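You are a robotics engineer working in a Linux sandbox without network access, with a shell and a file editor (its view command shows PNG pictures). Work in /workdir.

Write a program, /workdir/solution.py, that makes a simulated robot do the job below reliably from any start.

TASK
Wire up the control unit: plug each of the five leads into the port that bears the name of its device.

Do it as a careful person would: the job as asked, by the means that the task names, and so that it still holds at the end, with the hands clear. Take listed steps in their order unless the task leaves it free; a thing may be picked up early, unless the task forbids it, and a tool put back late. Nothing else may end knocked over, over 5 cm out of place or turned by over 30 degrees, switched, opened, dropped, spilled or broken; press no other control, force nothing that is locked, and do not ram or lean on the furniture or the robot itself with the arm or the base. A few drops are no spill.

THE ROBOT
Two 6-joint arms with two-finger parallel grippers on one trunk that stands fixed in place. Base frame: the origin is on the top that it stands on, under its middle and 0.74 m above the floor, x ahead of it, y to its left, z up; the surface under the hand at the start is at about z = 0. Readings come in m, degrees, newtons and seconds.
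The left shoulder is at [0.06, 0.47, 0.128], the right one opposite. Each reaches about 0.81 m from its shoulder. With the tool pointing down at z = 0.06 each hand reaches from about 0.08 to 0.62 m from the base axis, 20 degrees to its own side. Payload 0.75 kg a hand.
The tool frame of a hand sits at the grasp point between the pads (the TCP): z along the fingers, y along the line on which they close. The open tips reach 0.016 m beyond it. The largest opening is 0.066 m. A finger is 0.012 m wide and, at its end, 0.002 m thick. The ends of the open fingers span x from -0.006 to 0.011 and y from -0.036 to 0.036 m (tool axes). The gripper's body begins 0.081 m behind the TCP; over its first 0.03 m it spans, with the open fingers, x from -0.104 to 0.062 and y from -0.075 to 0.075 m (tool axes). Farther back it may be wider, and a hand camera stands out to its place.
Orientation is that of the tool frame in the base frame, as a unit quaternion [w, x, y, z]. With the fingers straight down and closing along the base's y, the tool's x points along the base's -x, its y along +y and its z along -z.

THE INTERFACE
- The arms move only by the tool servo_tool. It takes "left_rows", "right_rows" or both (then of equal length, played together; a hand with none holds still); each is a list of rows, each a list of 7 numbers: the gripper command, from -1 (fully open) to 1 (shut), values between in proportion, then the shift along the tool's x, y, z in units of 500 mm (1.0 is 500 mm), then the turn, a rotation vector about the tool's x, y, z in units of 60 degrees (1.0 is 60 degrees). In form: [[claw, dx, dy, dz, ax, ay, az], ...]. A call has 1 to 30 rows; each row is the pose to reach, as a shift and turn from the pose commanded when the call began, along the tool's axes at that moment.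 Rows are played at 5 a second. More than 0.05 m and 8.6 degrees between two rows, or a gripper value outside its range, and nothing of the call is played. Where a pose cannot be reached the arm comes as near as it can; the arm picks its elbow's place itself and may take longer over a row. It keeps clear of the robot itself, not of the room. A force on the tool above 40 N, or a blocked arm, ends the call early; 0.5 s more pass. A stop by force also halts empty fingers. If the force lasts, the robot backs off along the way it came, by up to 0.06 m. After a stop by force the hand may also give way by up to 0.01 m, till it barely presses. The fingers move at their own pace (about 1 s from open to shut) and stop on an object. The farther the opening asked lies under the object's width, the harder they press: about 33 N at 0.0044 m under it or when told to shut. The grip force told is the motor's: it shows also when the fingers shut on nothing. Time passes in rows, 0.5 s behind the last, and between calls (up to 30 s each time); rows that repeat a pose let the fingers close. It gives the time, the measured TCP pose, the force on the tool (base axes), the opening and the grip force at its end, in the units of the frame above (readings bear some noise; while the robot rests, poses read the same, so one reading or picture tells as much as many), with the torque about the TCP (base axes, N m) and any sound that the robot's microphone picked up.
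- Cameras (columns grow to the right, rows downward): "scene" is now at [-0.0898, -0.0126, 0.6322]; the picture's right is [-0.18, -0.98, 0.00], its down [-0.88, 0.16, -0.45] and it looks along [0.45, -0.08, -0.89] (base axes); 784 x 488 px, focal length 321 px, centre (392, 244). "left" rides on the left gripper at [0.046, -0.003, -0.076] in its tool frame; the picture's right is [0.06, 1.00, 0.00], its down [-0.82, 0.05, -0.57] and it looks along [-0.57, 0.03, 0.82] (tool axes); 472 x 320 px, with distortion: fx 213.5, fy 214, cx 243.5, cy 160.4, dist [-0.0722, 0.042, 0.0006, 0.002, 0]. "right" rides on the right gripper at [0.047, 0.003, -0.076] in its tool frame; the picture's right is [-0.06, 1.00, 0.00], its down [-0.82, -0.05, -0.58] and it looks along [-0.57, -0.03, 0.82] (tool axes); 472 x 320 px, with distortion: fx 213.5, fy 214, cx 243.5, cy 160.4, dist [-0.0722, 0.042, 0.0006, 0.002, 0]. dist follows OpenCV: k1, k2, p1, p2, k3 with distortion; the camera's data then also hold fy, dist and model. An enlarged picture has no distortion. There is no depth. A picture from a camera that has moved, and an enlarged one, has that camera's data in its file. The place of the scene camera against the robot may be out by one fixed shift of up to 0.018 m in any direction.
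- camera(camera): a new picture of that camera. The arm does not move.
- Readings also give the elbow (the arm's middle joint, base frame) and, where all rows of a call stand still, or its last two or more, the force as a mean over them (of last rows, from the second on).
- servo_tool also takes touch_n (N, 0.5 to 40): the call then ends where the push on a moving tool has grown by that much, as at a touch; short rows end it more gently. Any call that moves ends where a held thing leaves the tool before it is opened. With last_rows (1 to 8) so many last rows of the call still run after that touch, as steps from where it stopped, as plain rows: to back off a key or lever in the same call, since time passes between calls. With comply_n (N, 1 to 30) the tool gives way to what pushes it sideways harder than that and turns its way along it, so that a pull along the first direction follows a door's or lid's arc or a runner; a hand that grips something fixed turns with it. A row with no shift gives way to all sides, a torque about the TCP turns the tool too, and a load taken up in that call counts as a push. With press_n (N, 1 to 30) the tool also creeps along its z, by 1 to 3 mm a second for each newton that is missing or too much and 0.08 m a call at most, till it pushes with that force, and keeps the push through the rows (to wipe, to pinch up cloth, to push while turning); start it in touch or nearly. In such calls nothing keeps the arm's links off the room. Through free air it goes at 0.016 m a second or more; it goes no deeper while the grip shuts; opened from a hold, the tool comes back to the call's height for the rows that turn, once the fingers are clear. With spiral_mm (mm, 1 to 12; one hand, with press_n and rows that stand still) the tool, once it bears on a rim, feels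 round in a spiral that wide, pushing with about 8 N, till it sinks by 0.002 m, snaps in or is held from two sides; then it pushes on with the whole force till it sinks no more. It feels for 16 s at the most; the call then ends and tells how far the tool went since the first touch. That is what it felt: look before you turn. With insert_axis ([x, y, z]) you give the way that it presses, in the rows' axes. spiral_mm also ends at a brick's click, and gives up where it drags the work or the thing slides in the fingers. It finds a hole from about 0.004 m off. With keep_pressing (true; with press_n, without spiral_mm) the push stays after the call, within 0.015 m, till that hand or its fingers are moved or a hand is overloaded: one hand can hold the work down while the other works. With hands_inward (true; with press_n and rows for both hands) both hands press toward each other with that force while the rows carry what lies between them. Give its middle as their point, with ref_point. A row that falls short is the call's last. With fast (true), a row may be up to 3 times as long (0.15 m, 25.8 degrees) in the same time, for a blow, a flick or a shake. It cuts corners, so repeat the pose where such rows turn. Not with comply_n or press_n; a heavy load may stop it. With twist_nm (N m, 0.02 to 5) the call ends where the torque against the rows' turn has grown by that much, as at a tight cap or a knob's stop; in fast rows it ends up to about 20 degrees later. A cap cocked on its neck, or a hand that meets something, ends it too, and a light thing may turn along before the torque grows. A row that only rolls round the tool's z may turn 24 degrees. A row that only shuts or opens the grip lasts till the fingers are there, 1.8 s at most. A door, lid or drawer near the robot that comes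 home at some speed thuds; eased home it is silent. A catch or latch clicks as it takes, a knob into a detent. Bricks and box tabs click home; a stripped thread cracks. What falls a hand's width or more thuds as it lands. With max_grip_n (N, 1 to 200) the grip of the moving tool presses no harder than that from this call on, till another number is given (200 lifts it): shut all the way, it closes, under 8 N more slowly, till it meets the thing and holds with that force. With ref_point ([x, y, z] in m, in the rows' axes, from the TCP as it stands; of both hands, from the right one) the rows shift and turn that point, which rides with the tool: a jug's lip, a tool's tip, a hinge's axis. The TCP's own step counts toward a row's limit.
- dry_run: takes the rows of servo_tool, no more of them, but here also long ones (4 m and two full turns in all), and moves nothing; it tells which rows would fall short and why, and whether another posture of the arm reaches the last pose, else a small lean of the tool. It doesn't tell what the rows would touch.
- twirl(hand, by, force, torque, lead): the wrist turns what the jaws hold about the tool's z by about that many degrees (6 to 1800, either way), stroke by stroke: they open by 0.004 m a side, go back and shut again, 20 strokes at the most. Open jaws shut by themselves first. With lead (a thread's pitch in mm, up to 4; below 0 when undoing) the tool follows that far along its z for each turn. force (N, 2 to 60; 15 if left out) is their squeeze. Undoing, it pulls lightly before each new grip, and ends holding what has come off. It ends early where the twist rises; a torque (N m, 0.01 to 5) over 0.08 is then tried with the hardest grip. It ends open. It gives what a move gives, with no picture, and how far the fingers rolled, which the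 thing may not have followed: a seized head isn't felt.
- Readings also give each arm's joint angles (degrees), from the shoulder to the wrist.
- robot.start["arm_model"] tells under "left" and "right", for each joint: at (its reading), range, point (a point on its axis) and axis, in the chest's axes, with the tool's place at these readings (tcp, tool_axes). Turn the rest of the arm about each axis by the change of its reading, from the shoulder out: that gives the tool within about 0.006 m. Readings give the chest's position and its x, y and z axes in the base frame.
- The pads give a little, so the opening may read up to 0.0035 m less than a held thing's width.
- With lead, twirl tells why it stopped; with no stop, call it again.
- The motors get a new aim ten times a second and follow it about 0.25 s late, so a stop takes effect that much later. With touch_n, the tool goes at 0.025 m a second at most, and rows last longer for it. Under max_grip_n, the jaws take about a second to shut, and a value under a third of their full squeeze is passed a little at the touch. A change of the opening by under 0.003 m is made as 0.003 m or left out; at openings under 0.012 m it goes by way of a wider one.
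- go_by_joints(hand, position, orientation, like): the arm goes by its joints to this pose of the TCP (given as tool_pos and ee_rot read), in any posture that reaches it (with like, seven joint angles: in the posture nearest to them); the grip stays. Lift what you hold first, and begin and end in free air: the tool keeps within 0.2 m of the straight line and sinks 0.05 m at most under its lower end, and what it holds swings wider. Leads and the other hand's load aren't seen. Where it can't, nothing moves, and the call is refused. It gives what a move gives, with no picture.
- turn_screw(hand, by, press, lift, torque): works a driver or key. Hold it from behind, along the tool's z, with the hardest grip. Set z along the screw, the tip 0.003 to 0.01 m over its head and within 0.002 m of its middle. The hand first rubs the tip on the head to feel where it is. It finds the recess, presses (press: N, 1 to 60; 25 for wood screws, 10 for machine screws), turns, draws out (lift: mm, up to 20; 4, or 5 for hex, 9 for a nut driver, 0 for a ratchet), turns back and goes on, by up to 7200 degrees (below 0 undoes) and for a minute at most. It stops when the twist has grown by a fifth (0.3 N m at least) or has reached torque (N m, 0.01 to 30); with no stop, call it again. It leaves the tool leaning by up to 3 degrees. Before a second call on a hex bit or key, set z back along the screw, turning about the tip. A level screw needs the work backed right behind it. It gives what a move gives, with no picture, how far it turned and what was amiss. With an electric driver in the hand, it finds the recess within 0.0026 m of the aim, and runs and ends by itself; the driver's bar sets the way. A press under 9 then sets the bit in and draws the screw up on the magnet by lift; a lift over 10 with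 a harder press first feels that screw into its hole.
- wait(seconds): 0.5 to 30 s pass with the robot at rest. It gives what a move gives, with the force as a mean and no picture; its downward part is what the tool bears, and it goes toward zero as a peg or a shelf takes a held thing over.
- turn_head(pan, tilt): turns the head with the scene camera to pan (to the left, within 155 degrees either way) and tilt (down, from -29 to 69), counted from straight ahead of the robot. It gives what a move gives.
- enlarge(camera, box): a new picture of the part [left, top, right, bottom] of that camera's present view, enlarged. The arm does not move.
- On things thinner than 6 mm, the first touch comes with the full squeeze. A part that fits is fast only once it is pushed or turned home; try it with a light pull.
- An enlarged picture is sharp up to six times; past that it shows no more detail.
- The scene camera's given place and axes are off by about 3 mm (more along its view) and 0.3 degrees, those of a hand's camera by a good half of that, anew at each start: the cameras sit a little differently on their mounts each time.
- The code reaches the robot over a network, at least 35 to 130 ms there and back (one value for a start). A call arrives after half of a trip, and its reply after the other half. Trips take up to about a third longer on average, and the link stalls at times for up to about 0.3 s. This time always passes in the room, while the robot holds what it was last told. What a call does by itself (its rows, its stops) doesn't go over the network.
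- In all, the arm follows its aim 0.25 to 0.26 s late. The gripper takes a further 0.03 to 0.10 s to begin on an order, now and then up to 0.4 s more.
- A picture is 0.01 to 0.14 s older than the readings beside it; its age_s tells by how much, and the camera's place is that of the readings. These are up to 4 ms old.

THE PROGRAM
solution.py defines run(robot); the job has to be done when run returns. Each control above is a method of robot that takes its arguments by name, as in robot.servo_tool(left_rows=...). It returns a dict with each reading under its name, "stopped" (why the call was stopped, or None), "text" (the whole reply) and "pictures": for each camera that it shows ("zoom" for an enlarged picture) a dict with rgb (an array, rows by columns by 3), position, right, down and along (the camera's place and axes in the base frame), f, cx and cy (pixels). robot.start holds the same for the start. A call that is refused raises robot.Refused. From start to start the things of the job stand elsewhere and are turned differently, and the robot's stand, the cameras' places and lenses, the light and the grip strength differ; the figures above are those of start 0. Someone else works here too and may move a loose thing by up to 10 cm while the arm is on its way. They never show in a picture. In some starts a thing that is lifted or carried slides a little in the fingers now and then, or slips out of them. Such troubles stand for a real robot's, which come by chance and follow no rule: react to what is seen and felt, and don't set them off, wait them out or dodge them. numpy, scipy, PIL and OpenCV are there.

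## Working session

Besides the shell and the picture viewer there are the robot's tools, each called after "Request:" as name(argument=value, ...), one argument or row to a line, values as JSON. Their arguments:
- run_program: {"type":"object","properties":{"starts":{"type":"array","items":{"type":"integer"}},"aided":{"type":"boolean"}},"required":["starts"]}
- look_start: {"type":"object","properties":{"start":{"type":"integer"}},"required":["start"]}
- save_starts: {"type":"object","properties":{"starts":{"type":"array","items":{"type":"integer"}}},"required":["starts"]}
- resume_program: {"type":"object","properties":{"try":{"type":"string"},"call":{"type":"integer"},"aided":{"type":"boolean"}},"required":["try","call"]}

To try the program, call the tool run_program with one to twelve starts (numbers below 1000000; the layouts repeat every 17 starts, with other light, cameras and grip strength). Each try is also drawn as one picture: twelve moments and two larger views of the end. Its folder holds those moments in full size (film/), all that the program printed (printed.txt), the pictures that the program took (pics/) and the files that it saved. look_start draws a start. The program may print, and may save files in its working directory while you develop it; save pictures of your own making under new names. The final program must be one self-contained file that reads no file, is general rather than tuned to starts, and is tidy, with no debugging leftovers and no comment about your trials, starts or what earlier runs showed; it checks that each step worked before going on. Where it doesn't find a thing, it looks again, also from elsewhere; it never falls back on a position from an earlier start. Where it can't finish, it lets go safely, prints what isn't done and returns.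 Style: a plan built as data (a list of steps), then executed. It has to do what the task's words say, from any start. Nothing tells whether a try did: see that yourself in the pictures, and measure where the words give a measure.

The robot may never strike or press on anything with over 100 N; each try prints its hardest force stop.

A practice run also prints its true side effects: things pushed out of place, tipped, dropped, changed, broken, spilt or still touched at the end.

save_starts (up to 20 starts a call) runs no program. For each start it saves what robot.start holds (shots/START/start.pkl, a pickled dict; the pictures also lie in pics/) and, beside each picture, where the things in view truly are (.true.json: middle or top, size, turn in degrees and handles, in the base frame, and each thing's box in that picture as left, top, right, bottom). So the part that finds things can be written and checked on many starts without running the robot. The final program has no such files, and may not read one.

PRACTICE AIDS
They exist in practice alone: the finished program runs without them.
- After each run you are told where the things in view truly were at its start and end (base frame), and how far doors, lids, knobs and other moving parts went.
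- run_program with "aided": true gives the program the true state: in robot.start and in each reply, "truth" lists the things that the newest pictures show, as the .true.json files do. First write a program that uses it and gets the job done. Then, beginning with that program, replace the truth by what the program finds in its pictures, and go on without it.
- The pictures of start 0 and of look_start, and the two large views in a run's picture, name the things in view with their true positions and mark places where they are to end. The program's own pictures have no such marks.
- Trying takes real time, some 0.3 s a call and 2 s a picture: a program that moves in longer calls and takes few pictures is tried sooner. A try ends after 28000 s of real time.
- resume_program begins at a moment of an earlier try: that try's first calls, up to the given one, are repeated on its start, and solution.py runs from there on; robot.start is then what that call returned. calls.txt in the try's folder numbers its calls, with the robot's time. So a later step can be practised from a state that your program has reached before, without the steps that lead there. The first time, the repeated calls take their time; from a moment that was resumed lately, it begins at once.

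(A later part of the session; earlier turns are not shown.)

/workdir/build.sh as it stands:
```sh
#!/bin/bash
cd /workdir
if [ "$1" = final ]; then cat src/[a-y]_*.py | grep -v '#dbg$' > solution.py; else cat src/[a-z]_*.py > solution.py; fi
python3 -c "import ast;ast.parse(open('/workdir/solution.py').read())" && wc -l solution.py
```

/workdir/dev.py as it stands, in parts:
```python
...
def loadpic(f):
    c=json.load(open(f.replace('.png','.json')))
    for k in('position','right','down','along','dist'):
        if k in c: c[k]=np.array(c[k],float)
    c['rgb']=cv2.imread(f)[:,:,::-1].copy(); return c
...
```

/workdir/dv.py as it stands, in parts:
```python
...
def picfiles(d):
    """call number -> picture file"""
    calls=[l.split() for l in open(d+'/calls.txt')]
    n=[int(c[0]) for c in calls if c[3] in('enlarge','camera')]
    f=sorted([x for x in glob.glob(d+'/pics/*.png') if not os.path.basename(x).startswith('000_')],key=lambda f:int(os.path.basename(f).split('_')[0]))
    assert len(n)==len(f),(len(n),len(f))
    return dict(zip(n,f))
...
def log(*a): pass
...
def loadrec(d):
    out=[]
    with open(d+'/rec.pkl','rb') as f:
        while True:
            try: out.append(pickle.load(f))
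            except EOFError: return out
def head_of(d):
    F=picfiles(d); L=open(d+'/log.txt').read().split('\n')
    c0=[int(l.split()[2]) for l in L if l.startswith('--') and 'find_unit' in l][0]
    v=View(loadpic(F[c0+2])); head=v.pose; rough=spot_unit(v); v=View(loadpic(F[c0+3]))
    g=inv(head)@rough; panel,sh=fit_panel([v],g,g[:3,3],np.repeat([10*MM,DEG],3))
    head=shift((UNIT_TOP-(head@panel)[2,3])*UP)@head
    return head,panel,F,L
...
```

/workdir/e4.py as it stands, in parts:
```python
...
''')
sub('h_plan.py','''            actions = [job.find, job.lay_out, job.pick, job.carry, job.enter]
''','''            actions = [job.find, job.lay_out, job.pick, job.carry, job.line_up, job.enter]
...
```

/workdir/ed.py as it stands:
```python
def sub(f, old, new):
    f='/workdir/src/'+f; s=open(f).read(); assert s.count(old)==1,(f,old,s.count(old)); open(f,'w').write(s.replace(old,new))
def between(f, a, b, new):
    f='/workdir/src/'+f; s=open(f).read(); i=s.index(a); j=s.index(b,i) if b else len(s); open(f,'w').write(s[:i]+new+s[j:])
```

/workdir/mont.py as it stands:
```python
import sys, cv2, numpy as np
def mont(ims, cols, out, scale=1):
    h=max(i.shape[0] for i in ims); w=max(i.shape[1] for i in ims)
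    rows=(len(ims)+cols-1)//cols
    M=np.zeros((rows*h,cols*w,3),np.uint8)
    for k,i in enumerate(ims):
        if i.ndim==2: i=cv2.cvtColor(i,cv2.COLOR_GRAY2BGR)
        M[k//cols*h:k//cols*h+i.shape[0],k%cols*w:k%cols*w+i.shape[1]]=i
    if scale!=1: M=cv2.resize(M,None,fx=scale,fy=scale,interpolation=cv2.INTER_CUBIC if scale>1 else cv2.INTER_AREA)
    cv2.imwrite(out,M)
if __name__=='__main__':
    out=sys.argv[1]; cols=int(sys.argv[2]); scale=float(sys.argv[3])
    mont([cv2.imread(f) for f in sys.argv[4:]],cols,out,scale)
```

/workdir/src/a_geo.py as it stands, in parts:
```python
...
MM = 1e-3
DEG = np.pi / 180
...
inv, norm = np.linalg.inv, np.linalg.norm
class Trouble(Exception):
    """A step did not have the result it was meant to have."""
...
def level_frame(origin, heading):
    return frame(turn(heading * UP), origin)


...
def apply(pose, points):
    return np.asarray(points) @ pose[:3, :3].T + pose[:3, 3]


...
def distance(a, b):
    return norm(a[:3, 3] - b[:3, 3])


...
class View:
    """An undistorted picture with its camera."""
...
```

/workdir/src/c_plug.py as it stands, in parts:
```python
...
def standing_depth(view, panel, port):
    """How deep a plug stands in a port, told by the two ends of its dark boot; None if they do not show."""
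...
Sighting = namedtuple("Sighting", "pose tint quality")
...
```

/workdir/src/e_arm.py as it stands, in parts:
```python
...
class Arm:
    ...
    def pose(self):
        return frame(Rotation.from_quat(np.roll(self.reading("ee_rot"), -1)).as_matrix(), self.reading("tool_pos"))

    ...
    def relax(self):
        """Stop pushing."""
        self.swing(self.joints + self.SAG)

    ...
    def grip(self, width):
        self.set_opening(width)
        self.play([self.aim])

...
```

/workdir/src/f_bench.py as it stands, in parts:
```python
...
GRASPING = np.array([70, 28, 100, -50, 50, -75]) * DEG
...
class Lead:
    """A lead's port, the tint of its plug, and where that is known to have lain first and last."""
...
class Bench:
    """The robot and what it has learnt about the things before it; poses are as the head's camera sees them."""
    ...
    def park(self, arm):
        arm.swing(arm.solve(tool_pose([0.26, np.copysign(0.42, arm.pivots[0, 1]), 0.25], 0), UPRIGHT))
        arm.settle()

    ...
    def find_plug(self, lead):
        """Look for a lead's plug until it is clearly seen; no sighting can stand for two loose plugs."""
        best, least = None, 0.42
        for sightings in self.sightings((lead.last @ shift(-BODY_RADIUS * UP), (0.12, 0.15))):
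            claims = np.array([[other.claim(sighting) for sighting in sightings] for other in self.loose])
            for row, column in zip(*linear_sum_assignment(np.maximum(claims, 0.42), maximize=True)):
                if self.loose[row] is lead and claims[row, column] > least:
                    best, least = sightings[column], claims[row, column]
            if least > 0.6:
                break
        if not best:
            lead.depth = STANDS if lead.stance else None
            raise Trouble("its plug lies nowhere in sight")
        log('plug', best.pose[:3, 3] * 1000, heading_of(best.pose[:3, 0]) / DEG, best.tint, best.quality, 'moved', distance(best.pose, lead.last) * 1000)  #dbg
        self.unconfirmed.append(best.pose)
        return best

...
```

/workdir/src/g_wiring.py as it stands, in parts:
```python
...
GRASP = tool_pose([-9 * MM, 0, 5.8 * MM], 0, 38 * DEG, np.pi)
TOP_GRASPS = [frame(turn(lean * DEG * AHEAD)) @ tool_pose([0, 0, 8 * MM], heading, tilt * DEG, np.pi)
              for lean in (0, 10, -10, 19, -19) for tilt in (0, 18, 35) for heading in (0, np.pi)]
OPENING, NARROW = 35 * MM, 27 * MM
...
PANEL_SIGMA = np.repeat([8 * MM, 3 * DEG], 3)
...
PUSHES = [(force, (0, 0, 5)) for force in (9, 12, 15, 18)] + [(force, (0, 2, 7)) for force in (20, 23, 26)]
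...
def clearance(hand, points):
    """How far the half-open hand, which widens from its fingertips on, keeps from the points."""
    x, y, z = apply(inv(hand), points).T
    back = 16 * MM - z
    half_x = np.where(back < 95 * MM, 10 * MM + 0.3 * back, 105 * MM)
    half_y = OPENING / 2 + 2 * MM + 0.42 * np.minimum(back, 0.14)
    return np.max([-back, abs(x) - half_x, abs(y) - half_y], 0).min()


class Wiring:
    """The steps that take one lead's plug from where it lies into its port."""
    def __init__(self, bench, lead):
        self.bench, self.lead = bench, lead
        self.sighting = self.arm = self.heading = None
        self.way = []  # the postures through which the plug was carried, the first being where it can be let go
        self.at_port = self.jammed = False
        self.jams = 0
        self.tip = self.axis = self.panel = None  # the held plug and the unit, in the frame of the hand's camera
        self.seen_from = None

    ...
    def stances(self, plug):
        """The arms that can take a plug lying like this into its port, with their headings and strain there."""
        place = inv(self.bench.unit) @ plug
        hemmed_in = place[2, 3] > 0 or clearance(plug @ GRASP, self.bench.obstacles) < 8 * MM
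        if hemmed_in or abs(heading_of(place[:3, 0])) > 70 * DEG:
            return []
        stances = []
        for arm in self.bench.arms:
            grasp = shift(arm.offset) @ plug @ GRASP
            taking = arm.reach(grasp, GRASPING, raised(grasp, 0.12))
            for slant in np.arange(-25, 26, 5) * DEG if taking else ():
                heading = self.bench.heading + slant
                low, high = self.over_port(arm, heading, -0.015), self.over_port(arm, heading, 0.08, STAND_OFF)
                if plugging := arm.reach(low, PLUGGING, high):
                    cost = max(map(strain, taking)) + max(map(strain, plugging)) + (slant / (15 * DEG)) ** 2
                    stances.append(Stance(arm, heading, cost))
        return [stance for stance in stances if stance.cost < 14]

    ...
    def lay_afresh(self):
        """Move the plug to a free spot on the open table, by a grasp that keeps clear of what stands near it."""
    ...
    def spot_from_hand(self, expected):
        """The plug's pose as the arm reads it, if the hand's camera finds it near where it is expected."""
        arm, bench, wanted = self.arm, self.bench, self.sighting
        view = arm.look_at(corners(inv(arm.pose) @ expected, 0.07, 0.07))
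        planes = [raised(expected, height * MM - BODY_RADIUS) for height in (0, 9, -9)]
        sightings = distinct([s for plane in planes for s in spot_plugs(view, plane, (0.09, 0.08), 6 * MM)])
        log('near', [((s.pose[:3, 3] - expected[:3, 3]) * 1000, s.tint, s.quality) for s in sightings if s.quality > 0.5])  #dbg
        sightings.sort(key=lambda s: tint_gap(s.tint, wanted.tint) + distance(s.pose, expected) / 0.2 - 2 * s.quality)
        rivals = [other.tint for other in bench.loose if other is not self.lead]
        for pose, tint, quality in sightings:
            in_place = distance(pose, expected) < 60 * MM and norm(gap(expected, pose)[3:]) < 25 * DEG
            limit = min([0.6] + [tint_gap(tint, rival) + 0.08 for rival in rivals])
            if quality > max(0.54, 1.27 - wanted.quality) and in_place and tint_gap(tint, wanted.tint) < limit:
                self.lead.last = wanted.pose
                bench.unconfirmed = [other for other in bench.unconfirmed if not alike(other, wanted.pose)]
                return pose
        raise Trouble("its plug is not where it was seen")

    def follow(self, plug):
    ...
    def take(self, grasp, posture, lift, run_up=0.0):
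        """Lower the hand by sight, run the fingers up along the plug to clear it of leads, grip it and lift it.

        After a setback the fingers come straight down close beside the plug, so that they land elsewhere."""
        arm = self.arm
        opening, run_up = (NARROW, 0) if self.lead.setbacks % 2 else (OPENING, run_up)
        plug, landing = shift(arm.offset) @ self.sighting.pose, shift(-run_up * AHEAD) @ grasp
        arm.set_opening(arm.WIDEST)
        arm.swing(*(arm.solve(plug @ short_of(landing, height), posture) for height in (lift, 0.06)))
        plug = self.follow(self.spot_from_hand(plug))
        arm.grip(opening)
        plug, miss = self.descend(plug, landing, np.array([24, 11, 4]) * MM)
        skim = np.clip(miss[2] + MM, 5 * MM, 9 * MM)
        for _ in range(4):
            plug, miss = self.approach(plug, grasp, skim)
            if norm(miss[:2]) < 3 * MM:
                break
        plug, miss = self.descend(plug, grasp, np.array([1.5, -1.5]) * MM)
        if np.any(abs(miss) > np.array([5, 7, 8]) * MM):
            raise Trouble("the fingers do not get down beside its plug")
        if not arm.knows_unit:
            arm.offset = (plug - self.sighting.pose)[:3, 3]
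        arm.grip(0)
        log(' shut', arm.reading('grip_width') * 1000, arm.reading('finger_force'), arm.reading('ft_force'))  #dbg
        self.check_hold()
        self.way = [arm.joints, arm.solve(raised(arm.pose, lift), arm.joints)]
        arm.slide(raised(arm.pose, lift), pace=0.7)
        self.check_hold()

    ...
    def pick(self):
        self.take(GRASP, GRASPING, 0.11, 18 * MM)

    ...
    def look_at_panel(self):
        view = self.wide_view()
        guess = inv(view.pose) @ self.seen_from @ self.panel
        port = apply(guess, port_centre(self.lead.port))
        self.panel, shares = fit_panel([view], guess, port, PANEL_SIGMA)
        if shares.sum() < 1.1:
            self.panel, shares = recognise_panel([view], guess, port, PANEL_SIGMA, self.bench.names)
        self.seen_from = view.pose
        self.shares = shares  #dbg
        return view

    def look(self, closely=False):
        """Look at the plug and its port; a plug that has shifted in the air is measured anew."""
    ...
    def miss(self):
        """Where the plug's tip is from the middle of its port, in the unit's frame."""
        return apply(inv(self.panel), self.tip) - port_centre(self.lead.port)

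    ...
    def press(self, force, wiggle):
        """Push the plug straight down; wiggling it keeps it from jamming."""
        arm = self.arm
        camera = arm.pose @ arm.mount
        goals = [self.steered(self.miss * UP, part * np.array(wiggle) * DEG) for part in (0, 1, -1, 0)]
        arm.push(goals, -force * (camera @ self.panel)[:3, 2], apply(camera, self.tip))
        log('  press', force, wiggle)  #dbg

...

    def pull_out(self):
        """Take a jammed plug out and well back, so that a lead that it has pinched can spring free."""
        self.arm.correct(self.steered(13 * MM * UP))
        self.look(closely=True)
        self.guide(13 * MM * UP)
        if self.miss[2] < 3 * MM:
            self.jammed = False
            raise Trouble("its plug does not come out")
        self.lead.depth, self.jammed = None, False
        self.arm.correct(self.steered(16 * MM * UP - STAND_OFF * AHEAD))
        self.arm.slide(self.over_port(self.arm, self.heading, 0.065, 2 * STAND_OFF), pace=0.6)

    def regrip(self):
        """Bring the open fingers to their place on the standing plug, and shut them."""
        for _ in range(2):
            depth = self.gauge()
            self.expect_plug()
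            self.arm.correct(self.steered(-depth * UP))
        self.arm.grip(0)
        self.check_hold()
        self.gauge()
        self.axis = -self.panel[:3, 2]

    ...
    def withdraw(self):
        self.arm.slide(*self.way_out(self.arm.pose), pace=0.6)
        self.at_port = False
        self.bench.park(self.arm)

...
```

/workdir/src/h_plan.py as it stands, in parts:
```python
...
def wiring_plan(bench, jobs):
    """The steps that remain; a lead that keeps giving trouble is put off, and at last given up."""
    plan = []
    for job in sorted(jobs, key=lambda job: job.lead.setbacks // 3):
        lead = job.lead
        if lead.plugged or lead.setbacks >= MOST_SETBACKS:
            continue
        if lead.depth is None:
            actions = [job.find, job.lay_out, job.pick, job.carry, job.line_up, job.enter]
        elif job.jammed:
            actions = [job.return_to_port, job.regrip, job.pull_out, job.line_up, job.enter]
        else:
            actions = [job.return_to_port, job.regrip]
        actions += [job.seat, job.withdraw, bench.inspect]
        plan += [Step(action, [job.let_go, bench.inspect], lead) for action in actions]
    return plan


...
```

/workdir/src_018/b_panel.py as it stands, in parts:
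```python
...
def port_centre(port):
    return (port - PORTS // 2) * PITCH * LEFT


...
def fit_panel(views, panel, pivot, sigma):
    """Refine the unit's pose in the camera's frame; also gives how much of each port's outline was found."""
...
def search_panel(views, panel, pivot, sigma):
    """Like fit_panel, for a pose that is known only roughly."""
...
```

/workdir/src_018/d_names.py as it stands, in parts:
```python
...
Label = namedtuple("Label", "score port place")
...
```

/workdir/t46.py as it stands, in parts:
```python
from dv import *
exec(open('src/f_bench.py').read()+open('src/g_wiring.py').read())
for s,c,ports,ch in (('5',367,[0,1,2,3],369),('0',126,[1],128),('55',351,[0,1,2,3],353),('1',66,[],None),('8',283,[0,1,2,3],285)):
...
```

```bash
cd /workdir && cat > t53.py <<'E'
from dv import *
from multiprocessing import Pool
SIG=np.repeat([8*MM,3*DEG],3)
def one(d):
    out=[]
    if not glob.glob(d+"/pics/*.png"): return out
    L=[l.split() for l in open(d+'/log.txt')]; F=picfiles(d); R=loadrec(d)
    steps=[(l[1],l[2],int(l[3])) for l in L if l[:1]==['--'] and len(l)==5]
    for (p,a,e),(p2,b,s) in zip(steps,steps[1:]):
        if a!='enter' or b!='seat': continue
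        r=[r for r in R if r['call']>s][0]; port=port_centre(int(p))
        v=View(loadpic(F[r['call']])); U=v.pose@r['panel']
        v0=View(loadpic(F[e])); g=inv(v0.pose)@U; P,sh=search_panel([v0],g,apply(g,port),SIG); U=v0.pose@P
        wide=[c for c in sorted(F) if e<c<=s and abs(View(loadpic(F[c])).f-v0.f)<1][:4]
        row=[]
        for c in wide:
            v=View(loadpic(F[c])); g=inv(v.pose)@U; A,sa=fit_panel([v],g,apply(g,port),SIG); B,sb=search_panel([v],g,apply(g,port),SIG/2)
            tip=np.array([0,-.04,.1]); f=lambda X:apply(inv(X),tip)*1000
            row.append(np.r_[f(B)-f(g),norm(f(A)-f(B)),sa.sum(),sb.sum()])
        out.append((d,p,np.array(row)))
    return out
if __name__=='__main__':
    res=sum(Pool(2).map(one,sorted(glob.glob('runs/019*')+glob.glob('runs/023*'))),[])
    pickle.dump(res,open('t53.pkl','wb'))
    A=np.array([r[2] for r in res])
    for k in range(4): print(k,'mean',A[:,k,:3].mean(0),'sd',A[:,k,:3].std(0),'max',abs(A[:,k,:3]).max(0),'misfits',(A[:,k,3]>2).sum(),len(A))
    for d,p,r in res:
        for k in range(4):
            if r[k,3]>1.5: print(d,p,k,r[k])
E
time OMP_NUM_THREADS=1 python3 t53.py
```

```text
0 mean [ 0.73  0.4  -0.75] sd [2.18 2.63 1.27] max [ 8.94 10.4   3.31] misfits 15 86
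1 mean [ 1.17  0.46 -0.92] sd [2.85 2.85 1.44] max [10.52 10.76  4.39] misfits 21 86
2 mean [ 1.01  0.34 -0.58] sd [2.51 2.57 2.02] max [10.68  7.14  6.03] misfits 20 86
3 mean [ 1.05  0.26 -0.42] sd [2.61 2.8  2.7 ] max [10.36  6.55  7.84] misfits 28 86
runs/019_start52 1 3 [2.74 1.99 2.63 5.79 0.61 3.02]
runs/019_start52 3 0 [ 6.46  6.41 -1.11 20.53  1.33  3.09]
runs/019_start52 3 1 [ 9.37  7.46  0.9  21.55  1.09  2.89]
runs/019_start52 3 2 [ 9.03  5.39  3.04 10.24  0.56  2.7 ]
runs/019_start52 3 3 [ 7.91  3.5   3.46 10.07  0.72  2.95]
runs/019_start52 2 0 [ 8.94  8.13 -3.31 17.57  1.53  3.07]
runs/019_start52 2 1 [10.52  8.85 -1.96 16.9   1.4   2.72]
runs/019_start52 2 2 [10.68  6.87  0.88 15.51  0.63  2.89]
runs/019_start52 2 3 [10.36  6.55  1.84 11.97  0.65  2.67]
runs/019_start52 4 0 [ 7.48 10.4  -2.87 10.37  0.44  2.12]
runs/019_start52 4 1 [ 9.69 10.76 -3.89 12.91  0.6   1.96]
runs/019_start52 4 2 [ 7.65  7.14 -1.28  9.15  0.47  1.93]
runs/019_start52 4 3 [8.55 5.4  1.04 8.69 0.44 1.89]
runs/019_start55 1 0 [ 4.38 -3.98  2.35  5.14  0.91  3.56]
runs/019_start55 1 1 [ 4.39 -3.63  2.12  9.67  0.82  3.23]
runs/019_start55 1 2 [3.87 0.16 2.9  7.29 0.63 3.16]
runs/019_start55 1 3 [4.7  2.14 4.11 6.9  0.49 2.7 ]
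runs/019_start55 3 1 [-2.86 -0.52 -3.35  6.33  1.6   3.46]
runs/019_start55 3 2 [-2.79  0.87 -5.74  9.6   0.56  3.16]
runs/019_start55 3 3 [-3.09  1.69 -7.23  9.08  0.51  2.91]
runs/019_start55 0 1 [ 6.12 -5.03  2.01 15.85  0.74  2.11]
runs/019_start55 0 2 [ 3.79 -1.36  2.49  5.59  0.35  1.93]
runs/019_start55 0 3 [3.51 1.68 3.36 7.57 0.37 1.54]
runs/019_start55 2 1 [-1.66  0.51 -3.71  2.24  1.61  3.25]
runs/019_start55 2 2 [-1.67  1.68 -5.93  5.28  0.63  3.33]
runs/019_start55 2 3 [-2.16  2.2  -7.31  9.52  0.47  2.88]
runs/019_start55 4 0 [-1.63  0.14 -2.85  4.98  0.51  1.95]
runs/019_start55 4 1 [-2.19  0.4  -3.91  2.6   0.67  2.07]
runs/019_start55 4 2 [-2.07  1.55 -5.84 10.97  0.23  2.09]
runs/019_start55 4 3 [-2.39  2.43 -7.23 11.52  0.16  1.98]
runs/019_start56 1 3 [-1.8  -0.12 -3.15  1.85  1.04  3.09]
runs/019_start59 3 2 [-2.36  0.68 -3.27  4.03  0.89  3.14]
runs/019_start59 3 3 [-2.55  0.89 -4.62  5.85  0.33  2.89]
runs/019_start59 2 3 [-1.77  0.66 -4.41  4.85  0.33  2.77]
runs/019_start59 4 1 [-2.92 -0.21 -1.68  6.21  0.65  1.82]
runs/019_start59 4 2 [-3.39  1.41 -2.77  3.49  0.25  2.  ]
runs/019_start59 4 3 [-3.07  2.47 -4.06  6.63  0.18  1.91]
runs/019_start60 3 3 [ 2.81 -0.65  2.35  2.58  1.23  3.04]
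runs/019_start61 1 2 [-1.94  0.97 -2.78  1.8   1.32  3.18]
runs/019_start61 1 3 [-2.11  0.2  -3.63  3.72  0.39  2.88]
runs/019_start61 0 3 [-1.71 -1.84 -3.78  5.61  0.26  1.86]
runs/019_start61 2 3 [-2.06 -1.75 -4.47  6.63  0.47  2.95]
runs/019_start61 4 1 [ 2.02  3.88 -1.71  5.23  0.96  1.54]
runs/019_start62 3 0 [ 3.66  5.85 -2.3   8.52  1.67  3.21]
runs/019_start62 3 1 [ 4.66  6.08 -1.2   6.37  1.95  3.25]
runs/019_start62 3 2 [ 4.72  4.79  0.61 10.38  1.14  3.11]
runs/019_start62 3 3 [5.43 4.99 2.24 7.74 0.6  2.72]
runs/019_start62 4 0 [ 3.36  6.73 -2.28  6.7   0.51  2.19]
runs/019_start62 4 1 [ 5.29  7.39 -2.33 11.38  0.46  1.81]
runs/019_start62 4 2 [ 4.95  5.71 -0.85  8.62  0.58  2.  ]
runs/019_start62 4 3 [5.6  4.83 1.42 7.94 0.4  1.86]
runs/019_start67 0 0 [-0.95 -3.48 -2.73  7.08  1.09  2.23]
runs/019_start67 4 3 [ 1.76 -4.42  0.3   6.38  0.63  1.42]
runs/023_start11 3 0 [ 3.39  5.11 -1.97  5.47  1.74  2.84]
runs/023_start11 3 1 [ 4.34  5.92 -1.52  4.34  1.89  2.81]
runs/023_start11 3 2 [4.98 5.03 0.76 4.04 1.18 2.51]
runs/023_start11 3 3 [5.49 4.43 2.28 6.91 0.61 2.81]
runs/023_start11 4 0 [ 3.69  6.66 -1.66 14.18  0.81  2.28]
runs/023_start11 4 1 [ 6.13  6.64 -2.5   6.95  0.49  1.95]
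runs/023_start11 4 3 [6.16 4.76 1.22 9.73 0.35 1.77]
runs/023_start11 2 1 [ 5.37  5.05 -2.58  2.45  1.42  2.42]
runs/023_start11 2 2 [ 5.45  4.81 -0.19  7.61  1.37  2.7 ]
runs/023_start11 2 3 [5.59 4.6  1.5  8.34 0.58 2.35]
runs/023_start4 1 0 [ 4.03 -3.58  0.9  12.58  1.49  3.16]
runs/023_start4 1 1 [ 6.22 -2.21  2.72  6.15  0.72  2.74]
runs/023_start4 1 2 [5.2  0.7  3.19 8.22 0.65 2.74]
runs/023_start4 1 3 [4.5  3.4  3.68 7.36 0.47 2.3 ]
runs/023_start4 3 1 [-2.64 -0.19 -3.24  5.48  0.81  3.46]
runs/023_start4 3 2 [-2.75  0.82 -5.45 11.01  0.47  3.21]
runs/023_start4 3 3 [-3.22  1.34 -7.28  9.11  0.37  2.84]
runs/023_start4 0 0 [ 3.74 -3.08  3.08  4.57  0.61  2.18]
runs/023_start4 0 1 [ 6.77 -3.52  1.22 11.53  0.4   1.88]
runs/023_start4 0 2 [ 3.44 -0.13  3.03 11.32  0.49  1.86]
runs/023_start4 0 3 [3.13 2.2  3.46 6.81 0.25 1.51]
runs/023_start4 2 0 [-1.94  0.54 -2.5  15.02  1.44  2.98]
runs/023_start4 2 1 [-2.86 -0.85 -3.32 14.58  0.65  3.35]
runs/023_start4 2 2 [-2.61  0.18 -5.25  7.4   0.65  3.4 ]
runs/023_start4 2 3 [-3.14  1.53 -7.66  9.51  0.3   2.67]
runs/023_start4 4 0 [-2.03 -0.02 -3.06 15.9   0.74  2.05]
runs/023_start4 4 1 [-2.05  0.26 -4.39 16.25  0.42  2.09]
runs/023_start4 4 2 [-2.8   1.46 -6.03  9.15  0.26  2.02]
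runs/023_start4 4 3 [-2.65  2.11 -7.84 11.21  0.19  1.93]
runs/023_start5 1 3 [-1.3   0.39 -3.08  1.9   1.02  2.82]
runs/023_start6 1 0 [ 4.33 -7.03 -2.08  5.98  1.75  3.68]
runs/023_start6 1 1 [ 3.73 -6.97 -2.43  4.82  2.07  3.88]
runs/023_start6 1 2 [ 4.99 -5.36  1.08  9.07  0.79  3.26]
runs/023_start6 1 3 [ 5.47 -4.25  2.99  7.46  0.7   3.  ]
real	0m48.180s
user	1m31.134s
sys	0m1.849s
```

```bash
cd /workdir && cat > /tmp/e1.py <<'E'
from ed import *
sub('g_wiring.py','''        self.panel, shares = fit_panel([view], guess, port, PANEL_SIGMA)
''','''        refine = search_panel if distance(view.pose, self.seen_from) > 5 * MM else fit_panel
        self.panel, shares = refine([view], guess, port, 0.6 * PANEL_SIGMA)
''')
between('g_wiring.py','    def pull_out(self):','    def regrip(self):','''    def unjam(self):
        """Draw a jammed plug straight out again, so that a lead that it has pinched can spring free."""
        if not self.jammed:
            return
        self.regrip()
        for force, wiggle in PUSHES:
            self.press(-force, wiggle)
            self.look()
            if self.miss[2] > 0:
                break
        self.arm.relax()
        if standing_depth(self.look_at_panel(), self.panel, self.lead.port):
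            raise Trouble("its plug does not come out")
        self.lead.depth, self.jammed = None, False

''')
E
cat ed.py; cat t46.py; ls shots
```

```text
def sub(f, old, new):
    f='/workdir/src/'+f; s=open(f).read(); assert s.count(old)==1,(f,old,s.count(old)); open(f,'w').write(s.replace(old,new))
def between(f, a, b, new):
    f='/workdir/src/'+f; s=open(f).read(); i=s.index(a); j=s.index(b,i) if b else len(s); open(f,'w').write(s[:i]+new+s[j:])
from dv import *
exec(open('src/f_bench.py').read()+open('src/g_wiring.py').read())
for s,c,ports,ch in (('5',367,[0,1,2,3],369),('0',126,[1],128),('55',351,[0,1,2,3],353),('1',66,[],None),('8',283,[0,1,2,3],285)):
    d='runs/020_start'+s; head,panel,F,L=head_of(d)
    b=Bench.__new__(Bench); b.head,b.panel=head,panel
    b.labels=[Label(1,0,np.array([.064,y,0])) for y in(.368,.249,-.24,-.33,-.42)]
    class Ld: pass
    b.leads=[]
    for p in ports: l=Ld(); l.port=p; l.depth=.012; b.leads.append(l)
    c=min(F,key=lambda k:abs(k-c)); v=hview(F,c,head)
    pl,hs=((b.unit @ shift(0.015 * AHEAD), (0.06, 0.16)) if s in '18' else (b.on_table(-.12,0.05),(.12,.2)))
    ss=[x for x in distinct(spot_plugs(v,pl,hs)) if b.plausible(x) and x.quality>.6]
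    for x in ss: print(s,apply(inv(b.unit),x.pose[:3,3])*1000,(heading_of(x.pose[:3,0])-b.heading)/DEG,x.tint,x.quality)
    x=max(ss,key=lambda x:apply(inv(b.unit),x.pose[:3,3])[0])
    print(np.array([clearance(x.pose@g,b.obstacles)*1000 for g in TOP_GRASPS]).reshape(5,6).round(0))
    if ch:
        v=View(loadpic(F[min(F,key=lambda k:abs(k-ch))]))
        off=[l for l in L if l.startswith(' offset')][1]; import re; off=np.fromstring(re.findall(r'\[([^\]]*)\]',off)[1],sep=' ')*MM
        e=shift(off)@x.pose
        for h in (0,9,-9): print('  ',h,[((y.pose-e)[:3,3]*1000,round(norm(gap(e,y.pose)[3:])/DEG),y.tint,round(y.quality,2)) for y in distinct(spot_plugs(v,raised(e,h*MM-BODY_RADIUS),(.09,.08),6*MM))[:2]])
0
1
10
11
12
13
14
15
16
2
3
4
5
6
7
8
9
```

```bash
cd /workdir && cat > /tmp/e1.py <<'E'
from ed import *
sub('g_wiring.py','''        self.panel, shares = fit_panel([view], guess, port, PANEL_SIGMA)
''','''        refine = search_panel if distance(view.pose, self.seen_from) > 5 * MM else fit_panel
        self.panel, shares = refine([view], guess, port, 0.6 * PANEL_SIGMA)
''')
between('g_wiring.py','    def pull_out(self):','    def regrip(self):','''    def unjam(self):
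        """Draw a jammed plug straight out again, so that a lead that it has pinched can spring free."""
        if not self.jammed:
            return
        if not self.arm.holding:
            self.regrip()
        for force, wiggle in PUSHES:
            self.press(-force, wiggle)
            self.look()
            if self.miss[2] > 0:
                self.lead.depth, self.jammed = None, False
                return
        raise Trouble("its plug does not come out")

''')
sub('g_wiring.py','''        """Bring the open fingers to their place on the standing plug, and shut them."""
''','''        """Bring the open fingers to their place on the standing plug, and shut them."""
        self.arm.grip(OPENING)
''')
sub('g_wiring.py','''        self.at_port = False
        self.bench.park(self.arm)''','''        self.at_port = self.jammed = False
        self.bench.park(self.arm)''')
sub('h_plan.py','''        elif job.jammed:
            actions = [job.return_to_port, job.regrip, job.pull_out, job.line_up, job.enter]
''','')
sub('h_plan.py','[job.let_go, bench.inspect]','[job.unjam, job.let_go, bench.inspect]')
# narrow top grasps
sub('g_wiring.py','(0, 10, -10, 19, -19)','(0, 13, -13, 26, -26)')
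sub('g_wiring.py','half_y = OPENING / 2','half_y = NARROW / 2')
sub('g_wiring.py','self.bench.obstacles) < 8 * MM','self.bench.obstacles) < 10 * MM')
sub('g_wiring.py','''        After a setback the fingers come straight down close beside the plug, so that they land elsewhere."""
        arm = self.arm
        opening, run_up = (NARROW, 0) if self.lead.setbacks % 2 else (OPENING, run_up)
''','''        Without a run-up the fingers come straight down close beside the plug."""
        arm = self.arm
''')
sub('g_wiring.py','arm.grip(opening)','arm.grip(OPENING if run_up else NARROW)')
sub('g_wiring.py','''        self.take(GRASP, GRASPING, 0.11, 18 * MM)''','''        """Take the plug from behind; after a setback the fingers are to land elsewhere than before."""
        self.take(GRASP, GRASPING, 0.11, 0 if self.lead.setbacks % 2 else 18 * MM)''')
sub('f_bench.py','''        self.unconfirmed.append(best.pose)
''','')
sub('g_wiring.py','''                return pose
        raise Trouble("its plug is not''','''                return pose
        bench.unconfirmed.append(wanted.pose)
        raise Trouble("its plug is not''')
E
PYTHONPATH=. python3 /tmp/e1.py; for s in 5 14 6 16; do echo == $s; grep -E "^plug|TROUBLE|FAULT |afresh|^unit|^near" runs/023_start$s/log.txt | cut -c1-200; done
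```

```text
== 5
unit [490.6 -7.5 50.0] 3.32 [1.00 1.00 1.00 1.00 1.00]
plug [343.2 -147.1 9.4] 3.32 [0.10 0.15 0.19] 0.86 moved 0.21
near (([7.1 1.2 -1.5] [0.21 0.29 0.40] 0.75) ([5.6 52.3 1.1] [0.15 0.06 -0.72] 0.70))
FAULT drop in carry 1 0.13
TROUBLE practice drop
plug [333.2 -67.8 9.5] 22.42 [0.10 0.10 0.14] 0.89 moved 79.88
near (([3.7 -27.6 0.1] [0.04 -0.05 -0.91] 0.88) ([-0.6 29.1 1.3] [-0.30 -0.17 0.06] 0.85) ([-0.5 2.9 1.5] [0.26 0.33 0.46] 0.81) ([-42.3 -22.3 -14.1] [-0.31 -0.35 -0.41] 0.61))
plug [314.4 127.1 9.4] -0.62 [-0.93 -0.44 0.26] 0.85 moved 0.31
near (([7.5 -4.9 -3.8] [-0.97 -0.50 0.18] 0.89) ([76.2 -44.0 -2.9] [-0.09 -0.65 -1.14] 0.77) ([55.2 -38.4 14.3] [-0.10 -0.67 -1.20] 0.55))
FAULT drop 2
TROUBLE the fingers do not hold its plug, or not that alone
plug [337.1 118.2 9.5] -0.19 [-0.84 -0.35 0.32] 0.84 moved 24.39
near (([1.5 -1.6 1.1] [-0.94 -0.45 0.24] 0.92) ([47.3 -32.6 0.1] [0.03 -0.57 -1.13] 0.81) ([-0.7 -40.4 12.0] [-0.69 -1.11 -1.32] 0.52) ([-40.6 -54.3 14.6] [-0.05 -0.14 -0.21] 0.52) ([-21.5 -52.1 -1.5]
plug [339.3 -100.2 9.5] 2.78 [0.08 -0.03 -0.74] 0.84 moved 4.23
near (([-0.0 2.6 3.3] [0.12 0.02 -0.81] 0.81))
plug [382.6 87.3 9.4] 7.38 [0.27 -0.26 -0.70] 0.82 moved 0.21
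near (([-5.4 4.2 -5.4] [0.24 -0.33 -0.79] 0.91))
plug [332.0 -38.5 9.5] 2.65 [-0.26 -0.17 -0.02] 0.82 moved 5.07
near (([-5.3 5.1 -5.2] [-0.27 -0.16 0.02] 0.86))
FAULT drop 5
TROUBLE the fingers do not hold its plug, or not that alone
plug [431.6 137.3 9.5] 95.28 [-0.33 -0.20 -0.01] 0.76 moved 202.09
TROUBLE neither hand can get at its plug
plug [431.4 137.2 9.4] 96.87 [-0.35 -0.21 -0.03] 0.67 moved 201.93
TROUBLE neither hand can get at its plug
plug [431.5 135.3 9.7] -81.20 [-0.30 -0.19 -0.02] 0.66 moved 200.32
TROUBLE neither hand can get at its plug
plug [422.2 140.9 9.0] 96.05 [-0.30 -0.20 -0.07] 0.69 moved 200.86
afresh left ((27 4.35)) [-59.7 152.1 -41.0] [42.8 24.3 102.5 -3.6 27.3 138.6] [52.8 53.7 47.8 26.4 74.8 46.8]
near (([9.5 4.1 -2.3] [-0.30 -0.20 -0.06] 0.85) ([6.3 -12.0 14.2] [-0.76 -0.61 -0.41] 0.54))
TROUBLE something keeps the hand off its plug
plug [431.5 137.2 8.9] 96.74 [-0.34 -0.24 -0.10] 0.69 moved 9.98
TROUBLE neither hand can get at its plug
plug [431.5 137.3 8.9] 97.12 [-0.38 -0.26 -0.11] 0.62 moved 9.91
TROUBLE neither hand can get at its plug
== 14
unit [487.5 67.7 50.0] -1.98 [1.00 1.00 1.00 1.00 1.00]
plug [347.0 -50.1 9.3] 1.88 [0.19 0.31 0.44] 0.84 moved 0.07
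near (([33.2 33.0 3.6] [0.18 0.14 -0.79] 0.88) ([6.0 -15.5 4.9] [0.19 0.32 0.45] 0.83) ([10.1 -18.7 -17.3] [0.21 0.35 0.48] 0.55))
plug [319.7 181.6 9.4] -8.88 [-1.07 -0.54 0.20] 0.87 moved 0.12
near (([-2.1 -11.2 -3.2] [-1.13 -0.59 0.14] 0.90) ([70.2 -75.3 -0.1] [-0.01 -0.58 -1.14] 0.74))
FAULT drop 3
TROUBLE the fingers do not hold its plug, or not that alone
plug [424.2 154.0 9.4] 68.82 [-1.23 -0.71 -0.01] 0.75 moved 108.12
afresh left ((16 5.00)) [-66.2 84.0 -40.6] [55.4 42.4 74.2 -34.3 79.8 -41.4] [61.7 11.2 130.6 -67.6 27.3 -58.2]
near (([5.9 -1.2 3.9] [-1.03 -0.57 0.12] 0.81) ([-23.4 -49.9 -4.3] [-0.11 -0.64 -1.11] 0.74) ([-68.9 -41.8 -0.2] [-0.22 -0.49 -0.53] 0.52))
plug [318.1 180.7 9.5] 19.81 [-1.08 -0.48 0.26] 0.90 moved 1.89
near (([-2.7 2.3 -3.5] [-1.13 -0.57 0.17] 0.85) ([77.0 -74.6 -2.9] [0.14 -0.33 -0.81] 0.78))
plug [372.9 -0.7 9.3] -4.03 [0.24 0.23 -0.70] 0.88 moved 0.35
near (([1.6 7.6 2.8] [0.24 0.21 -0.80] 0.86) ([-34.7 69.1 -14.5] [-0.36 -0.21 0.01] 0.55) ([-32.0 61.2 1.7] [-0.54 -0.38 -0.17] 0.52))
plug [398.5 105.3 9.5] -5.06 [0.20 -0.32 -0.86] 0.84 moved 11.85
near (([-3.7 2.1 -3.7] [0.15 -0.40 -0.95] 0.79))
FAULT drop in carry 2 0.23
TROUBLE practice drop
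plug [441.1 122.3 9.5] 97.40 [-0.25 -0.76 -1.18] 0.85 moved 45.87
TROUBLE neither hand can get at its plug
plug [441.1 122.3 9.5] 97.36 [-0.24 -0.74 -1.18] 0.77 moved 45.87
TROUBLE neither hand can get at its plug
plug [337.3 55.4 9.6] -1.69 [-0.20 -0.05 0.17] 0.74 moved 1.52
near (([-3.9 2.0 -3.3] [-0.21 -0.08 0.11] 0.78))
TROUBLE its plug went out of sight under the hand
plug [356.5 62.0 9.7] 0.20 [-0.15 -0.00 0.23] 0.85 moved 20.39
near (([-3.5 2.3 -4.0] [-0.16 -0.05 0.14] 0.83))
FAULT drop in carry 1 0.59
TROUBLE practice drop
plug [380.6 213.5 9.9] 41.64 [-0.27 -0.16 0.02] 0.85 moved 153.39
near (([-2.0 3.0 -3.8] [-0.18 -0.05 0.14] 0.86))
plug [438.1 125.5 9.2] 92.93 [-0.07 -0.53 -0.91] 0.61 moved 44.41
TROUBLE neither hand can get at its plug
TROUBLE its plug lies nowhere in sight
TROUBLE its plug lies nowhere in sight
TROUBLE its plug lies nowhere in sight
== 6
unit [492.9 79.2 50.0] -1.62 [1.00 1.00 1.00 1.00 1.00]
plug [355.9 -13.9 9.3] 2.81 [0.20 0.28 0.36] 0.77 moved 0.12
near (([19.5 -3.6 0.5] [0.17 0.25 0.34] 0.79) ([41.6 45.6 3.2] [0.20 0.10 -0.71] 0.77))
FAULT drop 9
TROUBLE the fingers do not hold its plug, or not that alone
plug [488.0 33.4 59.4] 39.79 [-0.08 -0.13 -0.15] 0.87 moved 148.98
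afresh right ((4 4.12)) [-3.7 -45.9 9.4] [51.7 45.4 57.3 -9.9 43.3 -163.0] [68.5 38.1 81.1 -41.1 55.2 -87.5]
near (([18.3 -8.8 0.1] [0.14 0.14 0.17] 0.90) ([17.2 56.2 1.1] [0.01 0.01 0.01] 0.54) ([42.0 28.2 -9.5] [0.02 0.02 0.02] 0.51))
TROUBLE a pose is out of the right arm's reach
plug [487.9 33.5 59.4] 39.75 [-0.08 -0.13 -0.15] 0.87 moved 0.13
afresh right ((4 4.19)) [-3.8 -45.9 9.4] [51.7 45.4 57.3 -10.0 43.4 -162.9] [68.5 38.1 81.1 -41.1 55.2 -87.5]
near (([18.2 -8.4 0.2] [0.14 0.14 0.16] 0.90) ([16.7 57.0 0.3] [0.01 0.01 0.01] 0.55) ([42.1 34.2 -13.7] [0.02 0.02 0.02] 0.54))
TROUBLE a pose is out of the right arm's reach
plug [357.1 187.9 9.2] -7.19 [-0.92 -0.46 0.21] 0.83 moved 0.18
near (([1.7 3.5 0.1] [-0.97 -0.49 0.20] 0.90) ([-6.1 -37.2 -1.1] [0.18 -0.40 -0.98] 0.80) ([13.9 -77.4 0.3] [-0.50 -0.39 -0.23] 0.78) ([-51.4 -44.0 -4.4] [-0.01 -0.08 -0.12] 0.61))
plug [379.8 35.1 9.2] -1.69 [0.04 -0.05 -0.67] 0.73 moved 0.14
near (([19.0 -2.7 11.8] [-0.08 -0.16 -0.88] 0.78) ([21.1 -3.1 -7.4] [-0.07 -0.17 -0.98] 0.58))
FAULT drop 7
TROUBLE the fingers do not hold its plug, or not that alone
plug [513.6 -41.3 59.3] -80.43 [-0.05 -0.25 -1.08] 0.78 moved 162.05
afresh right ((21 1.28)) [24.1 -119.9 9.3] [39.9 43.9 54.5 7.6 56.6 114.5] [43.9 47.9 56.7 26.7 76.7 35.9]
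near (([-4.7 -5.2 -13.1] [0.03 -0.16 -1.10] 0.87) ([25.6 -86.7 4.0] [0.26 0.34 0.42] 0.62) ([2.3 -69.4 7.7] [-0.87 -0.79 -0.63] 0.57) ([32.4 -94.3 -9.9] [0.14 0.23 0.31] 0.56) ([-32.5 25.6 1.0] [-0.06
plug [390.4 -11.1 9.2] 148.85 [0.27 0.21 -0.60] 0.66 moved 12.48
TROUBLE neither arm can take its plug to the port
plug [407.6 -19.8 9.2] -23.59 [0.23 0.15 -0.58] 0.73 moved 29.50
near (([19.9 -45.1 -4.2] [-0.13 -0.05 0.02] 0.85) ([-18.2 12.0 -2.1] [0.26 0.18 -0.68] 0.79))
plug [348.2 147.1 9.4] 1.83 [0.25 -0.29 -0.75] 0.81 moved 0.08
near (([1.3 3.3 1.9] [0.20 -0.36 -0.85] 0.90) ([20.8 -37.3 3.5] [-0.30 -0.17 -0.01] 0.83))
FAULT drop 7
TROUBLE the fingers do not hold its plug, or not that alone
plug [464.2 75.9 59.4] 135.38 [0.15 -0.47 -1.00] 0.94 moved 145.02
TROUBLE neither hand can get at its plug
plug [464.4 75.9 59.3] 135.38 [0.15 -0.47 -1.00] 0.87 moved 145.08
TROUBLE neither hand can get at its plug
plug [367.8 105.5 9.5] 1.50 [-0.06 0.05 0.22] 0.74 moved 0.20
near (([0.5 3.9 0.3] [-0.16 -0.05 0.13] 0.74))
plug [425.7 -73.9 9.3] -11.38 [0.19 0.26 0.34] 0.77 moved 133.81
near (([1.2 -1.5 -5.0] [0.15 0.22 0.30] 0.93) ([47.9 8.4 -14.5] [-0.25 -0.18 -0.11] 0.51))
plug [442.7 67.1 9.3] 90.69 [-0.11 -0.50 -0.82] 0.88 moved 123.85
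TROUBLE neither hand can get at its plug
plug [442.7 67.1 9.3] 90.62 [-0.11 -0.49 -0.84] 0.82 moved 123.85
TROUBLE neither hand can get at its plug
plug [454.4 65.4 9.5] 95.37 [-0.02 -0.49 -0.87] 0.72 moved 134.00
TROUBLE neither hand can get at its plug
plug [442.7 67.1 9.3] 90.56 [-0.10 -0.50 -0.82] 0.74 moved 123.84
TROUBLE neither hand can get at its plug
== 16
unit [508.7 -75.0 50.0] -0.79 [1.00 1.00 1.00 1.00 1.00]
plug [380.3 -206.7 9.5] 4.89 [-0.02 0.02 0.10] 0.87 moved 0.17
near (([13.7 -1.2 5.6] [0.10 0.21 0.37] 0.88) ([43.1 39.4 4.9] [0.17 0.13 -0.69] 0.81) ([-28.3 3.9 -10.4] [-0.25 -0.28 -0.27] 0.53))
plug [345.0 39.3 9.3] 3.56 [-0.93 -0.49 0.17] 0.88 moved 0.07
near (([0.9 5.3 2.1] [-0.97 -0.53 0.20] 0.90) ([61.3 -68.7 4.5] [0.02 -0.53 -0.90] 0.77) ([18.2 -60.0 -0.0] [-0.21 -0.29 -0.29] 0.56) ([45.1 -62.7 14.7] [-0.03 -0.63 -1.04] 0.54))
FAULT drop 9
TROUBLE the fingers do not hold its plug, or not that alone
plug [499.1 -10.6 59.4] -119.94 [-1.46 -1.08 -0.52] 0.87 moved 169.55
afresh right ((11 2.25)) [-10.4 64.2 9.4] [45.3 38.5 69.9 0.9 35.3 161.5] [46.0 59.9 39.0 31.5 99.3 43.7]
near (([-7.9 9.4 -7.2] [-1.12 -0.78 -0.21] 0.88) ([19.9 -65.5 -10.3] [0.00 0.00 0.00] 0.50) ([31.9 -27.9 -5.8] [0.02 0.03 0.04] 0.50) ([18.5 38.0 -26.9] [-0.11 -0.13 -0.13] 0.50) ([-15.3 32.4 -1.8] [-
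plug [360.1 -24.1 9.3] 15.84 [-0.93 -0.48 0.19] 0.82 moved 20.62
near (([3.2 7.0 1.5] [-0.91 -0.41 0.35] 0.82) ([51.6 -9.1 2.0] [0.22 -0.24 -0.70] 0.74) ([4.8 -41.8 6.5] [-0.32 -0.18 -0.03] 0.69) ([3.9 -47.7 -14.5] [-0.16 -0.03 0.15] 0.62) ([-41.9 4.8 -19.1] [-0.32
plug [408.9 -164.9 9.5] -7.79 [0.20 0.20 -0.59] 0.84 moved 0.15
near (([3.1 5.3 3.0] [0.14 0.14 -0.71] 0.77))
plug [406.4 -40.9 9.3] 2.28 [0.21 -0.26 -0.67] 0.84 moved 8.45
near (([-0.8 5.7 -1.2] [0.21 -0.30 -0.75] 0.86) ([-46.2 -25.2 2.9] [-0.30 -0.20 -0.02] 0.83))
plug [362.6 -73.4 9.5] -2.84 [-0.21 -0.14 0.05] 0.84 moved 0.26
near (([2.7 6.0 3.2] [-0.19 -0.10 0.10] 0.81))
FAULT drop 7
TROUBLE the fingers do not hold its plug, or not that alone
plug [514.4 31.8 59.2] -99.16 [-0.47 -0.48 -0.41] 0.68 moved 191.26
TROUBLE neither hand can get at its plug
plug [308.6 -259.8 9.4] -82.18 [-0.17 -0.21 -0.21] 0.58 moved 194.02
afresh right ((0 5.00)) [-197.6 -187.6 -40.6] [38.4 8.3 123.1 -0.1 48.6 -59.5] [51.5 35.5 78.0 -0.0 66.4 -127.8]
near ()
TROUBLE its plug is not where it was seen
plug [223.2 -109.9 9.4] -167.21 [-0.09 -0.12 -0.16] 0.60 moved 144.10
afresh right ((0 5.00)) [-285.0 -38.9 -40.6] [64.1 18.1 108.0 0.0 53.9 51.3] [51.5 35.5 78.0 -0.0 66.4 -127.8]
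near (([44.0 85.0 2.6] [-1.26 -1.23 -1.12] 0.51))
TROUBLE its plug is not where it was seen
plug [519.5 2.2 59.4] -28.26 [-0.03 -0.01 -0.01] 0.55 moved 181.16
TROUBLE neither hand can get at its plug
plug [514.4 31.8 59.2] -99.13 [-0.48 -0.49 -0.41] 0.62 moved 191.29
TROUBLE neither hand can get at its plug
plug [487.6 58.5 59.3] 109.37 [-0.18 -0.13 -0.13] 0.52 moved 188.47
afresh left ((3 4.61)) [-22.9 133.1 9.3] [40.9 41.7 58.9 9.8 64.0 147.1] [50.5 54.5 44.4 13.7 92.9 49.0]
near (([23.7 -19.1 -1.3] [-0.13 -0.09 0.01] 0.65))
TROUBLE its plug is not where it was seen
```

```bash
cd /workdir && cat > t54.py <<'E'
from dv import *
exec(open('src/f_bench.py').read()+open('src/g_wiring.py').read())
class R: pass
class Done(Exception): pass
def take(self,*a): raise Done
Wiring.take=take
LOG=[]
def log(*a): LOG.append(a)
def case(s,unit_,ports,port,home,plug):
    r=R(); r.start=pickle.load(open('shots/%d/start.pkl'%s,'rb')); b=Bench(r)
    b.head=np.eye(4); b.panel=level_frame([unit_[0]*MM,unit_[1]*MM,.05],unit_[2]*DEG)
    b.labels=[Label(1,0,np.array([.064,y,0])) for y in(.368,.249,-.24,-.33,-.42)]
    S=lambda p:Sighting(level_frame(np.array(p[:3])*MM,p[3]*DEG),np.zeros(3),.8)
    for p in ports: l=Lead(p,S(home)); l.depth=.012; b.leads.append(l)
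    l=Lead(port,S(home)); b.leads.append(l); w=Wiring(b,l); w.sighting=S(plug)
    rooms=[clearance(w.sighting.pose@g,b.obstacles)*1000 for g in TOP_GRASPS]
    t=time.time()
    try: w.lay_afresh()
    except Done: res=LOG[-1][1:3]
    except Trouble: res=None
    return res,max(rooms),time.time()-t
if __name__=='__main__':
  print(case(5,(490.6,-7.5,3.32),[0,1,2,3],4,(332,-38.5,9.5,2),(431.6,137.3,9.5,95.28)))
  print(case(14,(487.5,67.7,-1.98),[0,1,3],2,(398.5,105.3,9.5,-5),(441.1,122.3,9.5,97.4)))
  print(case(6,(492.9,79.2,-1.62),[0,1,3],2,(348,147,9.5,2),(442.7,67.1,9.5,90.7)))
  print(case(6,(492.9,79.2,-1.62),[0,3],2,(348,147,9.5,2),(464.2,75.9,59.4,135.4)))
  print(case(16,(508.7,-75,-.79),[0,1,2,3],4,(362.6,-73.4,9.5,2),(514.4,31.8,59.2,-99.2)))
E
python3 t54.py
```

```text
(('left', [(27, np.float64(2.204016137292913))]), np.float64(2.204016137292913), 0.8416662216186523)
(('left', [(27, np.float64(-0.7078959676350277))]), np.float64(-0.7078959676350277), 0.5233974456787109)
(('left', [(24, np.float64(0.46724308225166294))]), np.float64(0.46724308225166294), 0.39020800590515137)
(('left', [(0, 5.0)]), np.float64(7.400000000000004), 0.39463114738464355)
(None, np.float64(7.199999999999991), 4.3340489864349365)
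```

```bash
cd /workdir && cat > faults2.py <<'E'


_seed = lambda job: int(job.bench.link.robot.start['pictures']['scene']['rgb'].sum()) % 100000
_lane, _seat = Wiring.lane, Wiring.seat
Wiring.lane = property(lambda self: _lane.fget(self) + ((8 + _seed(self) % 9) * MM if self.lead.port == 2 and not self.jams else 0))
def seat(self):
    keep = list(PUSHES)
    log('FAULT lane', self.lane * 1000)
    if self.lead.port == (0, 1, 3, 4)[_seed(self) % 4] and not self.lead.setbacks:
        log('FAULT weak'); print('practice weak push', self.lead.port); del PUSHES[1:]
    try: _seat(self)
    finally: PUSHES[:] = keep
Wiring.seat = seat
E
./build.sh; cat faults2.py >> solution.py
```

```text
1553 solution.py
```

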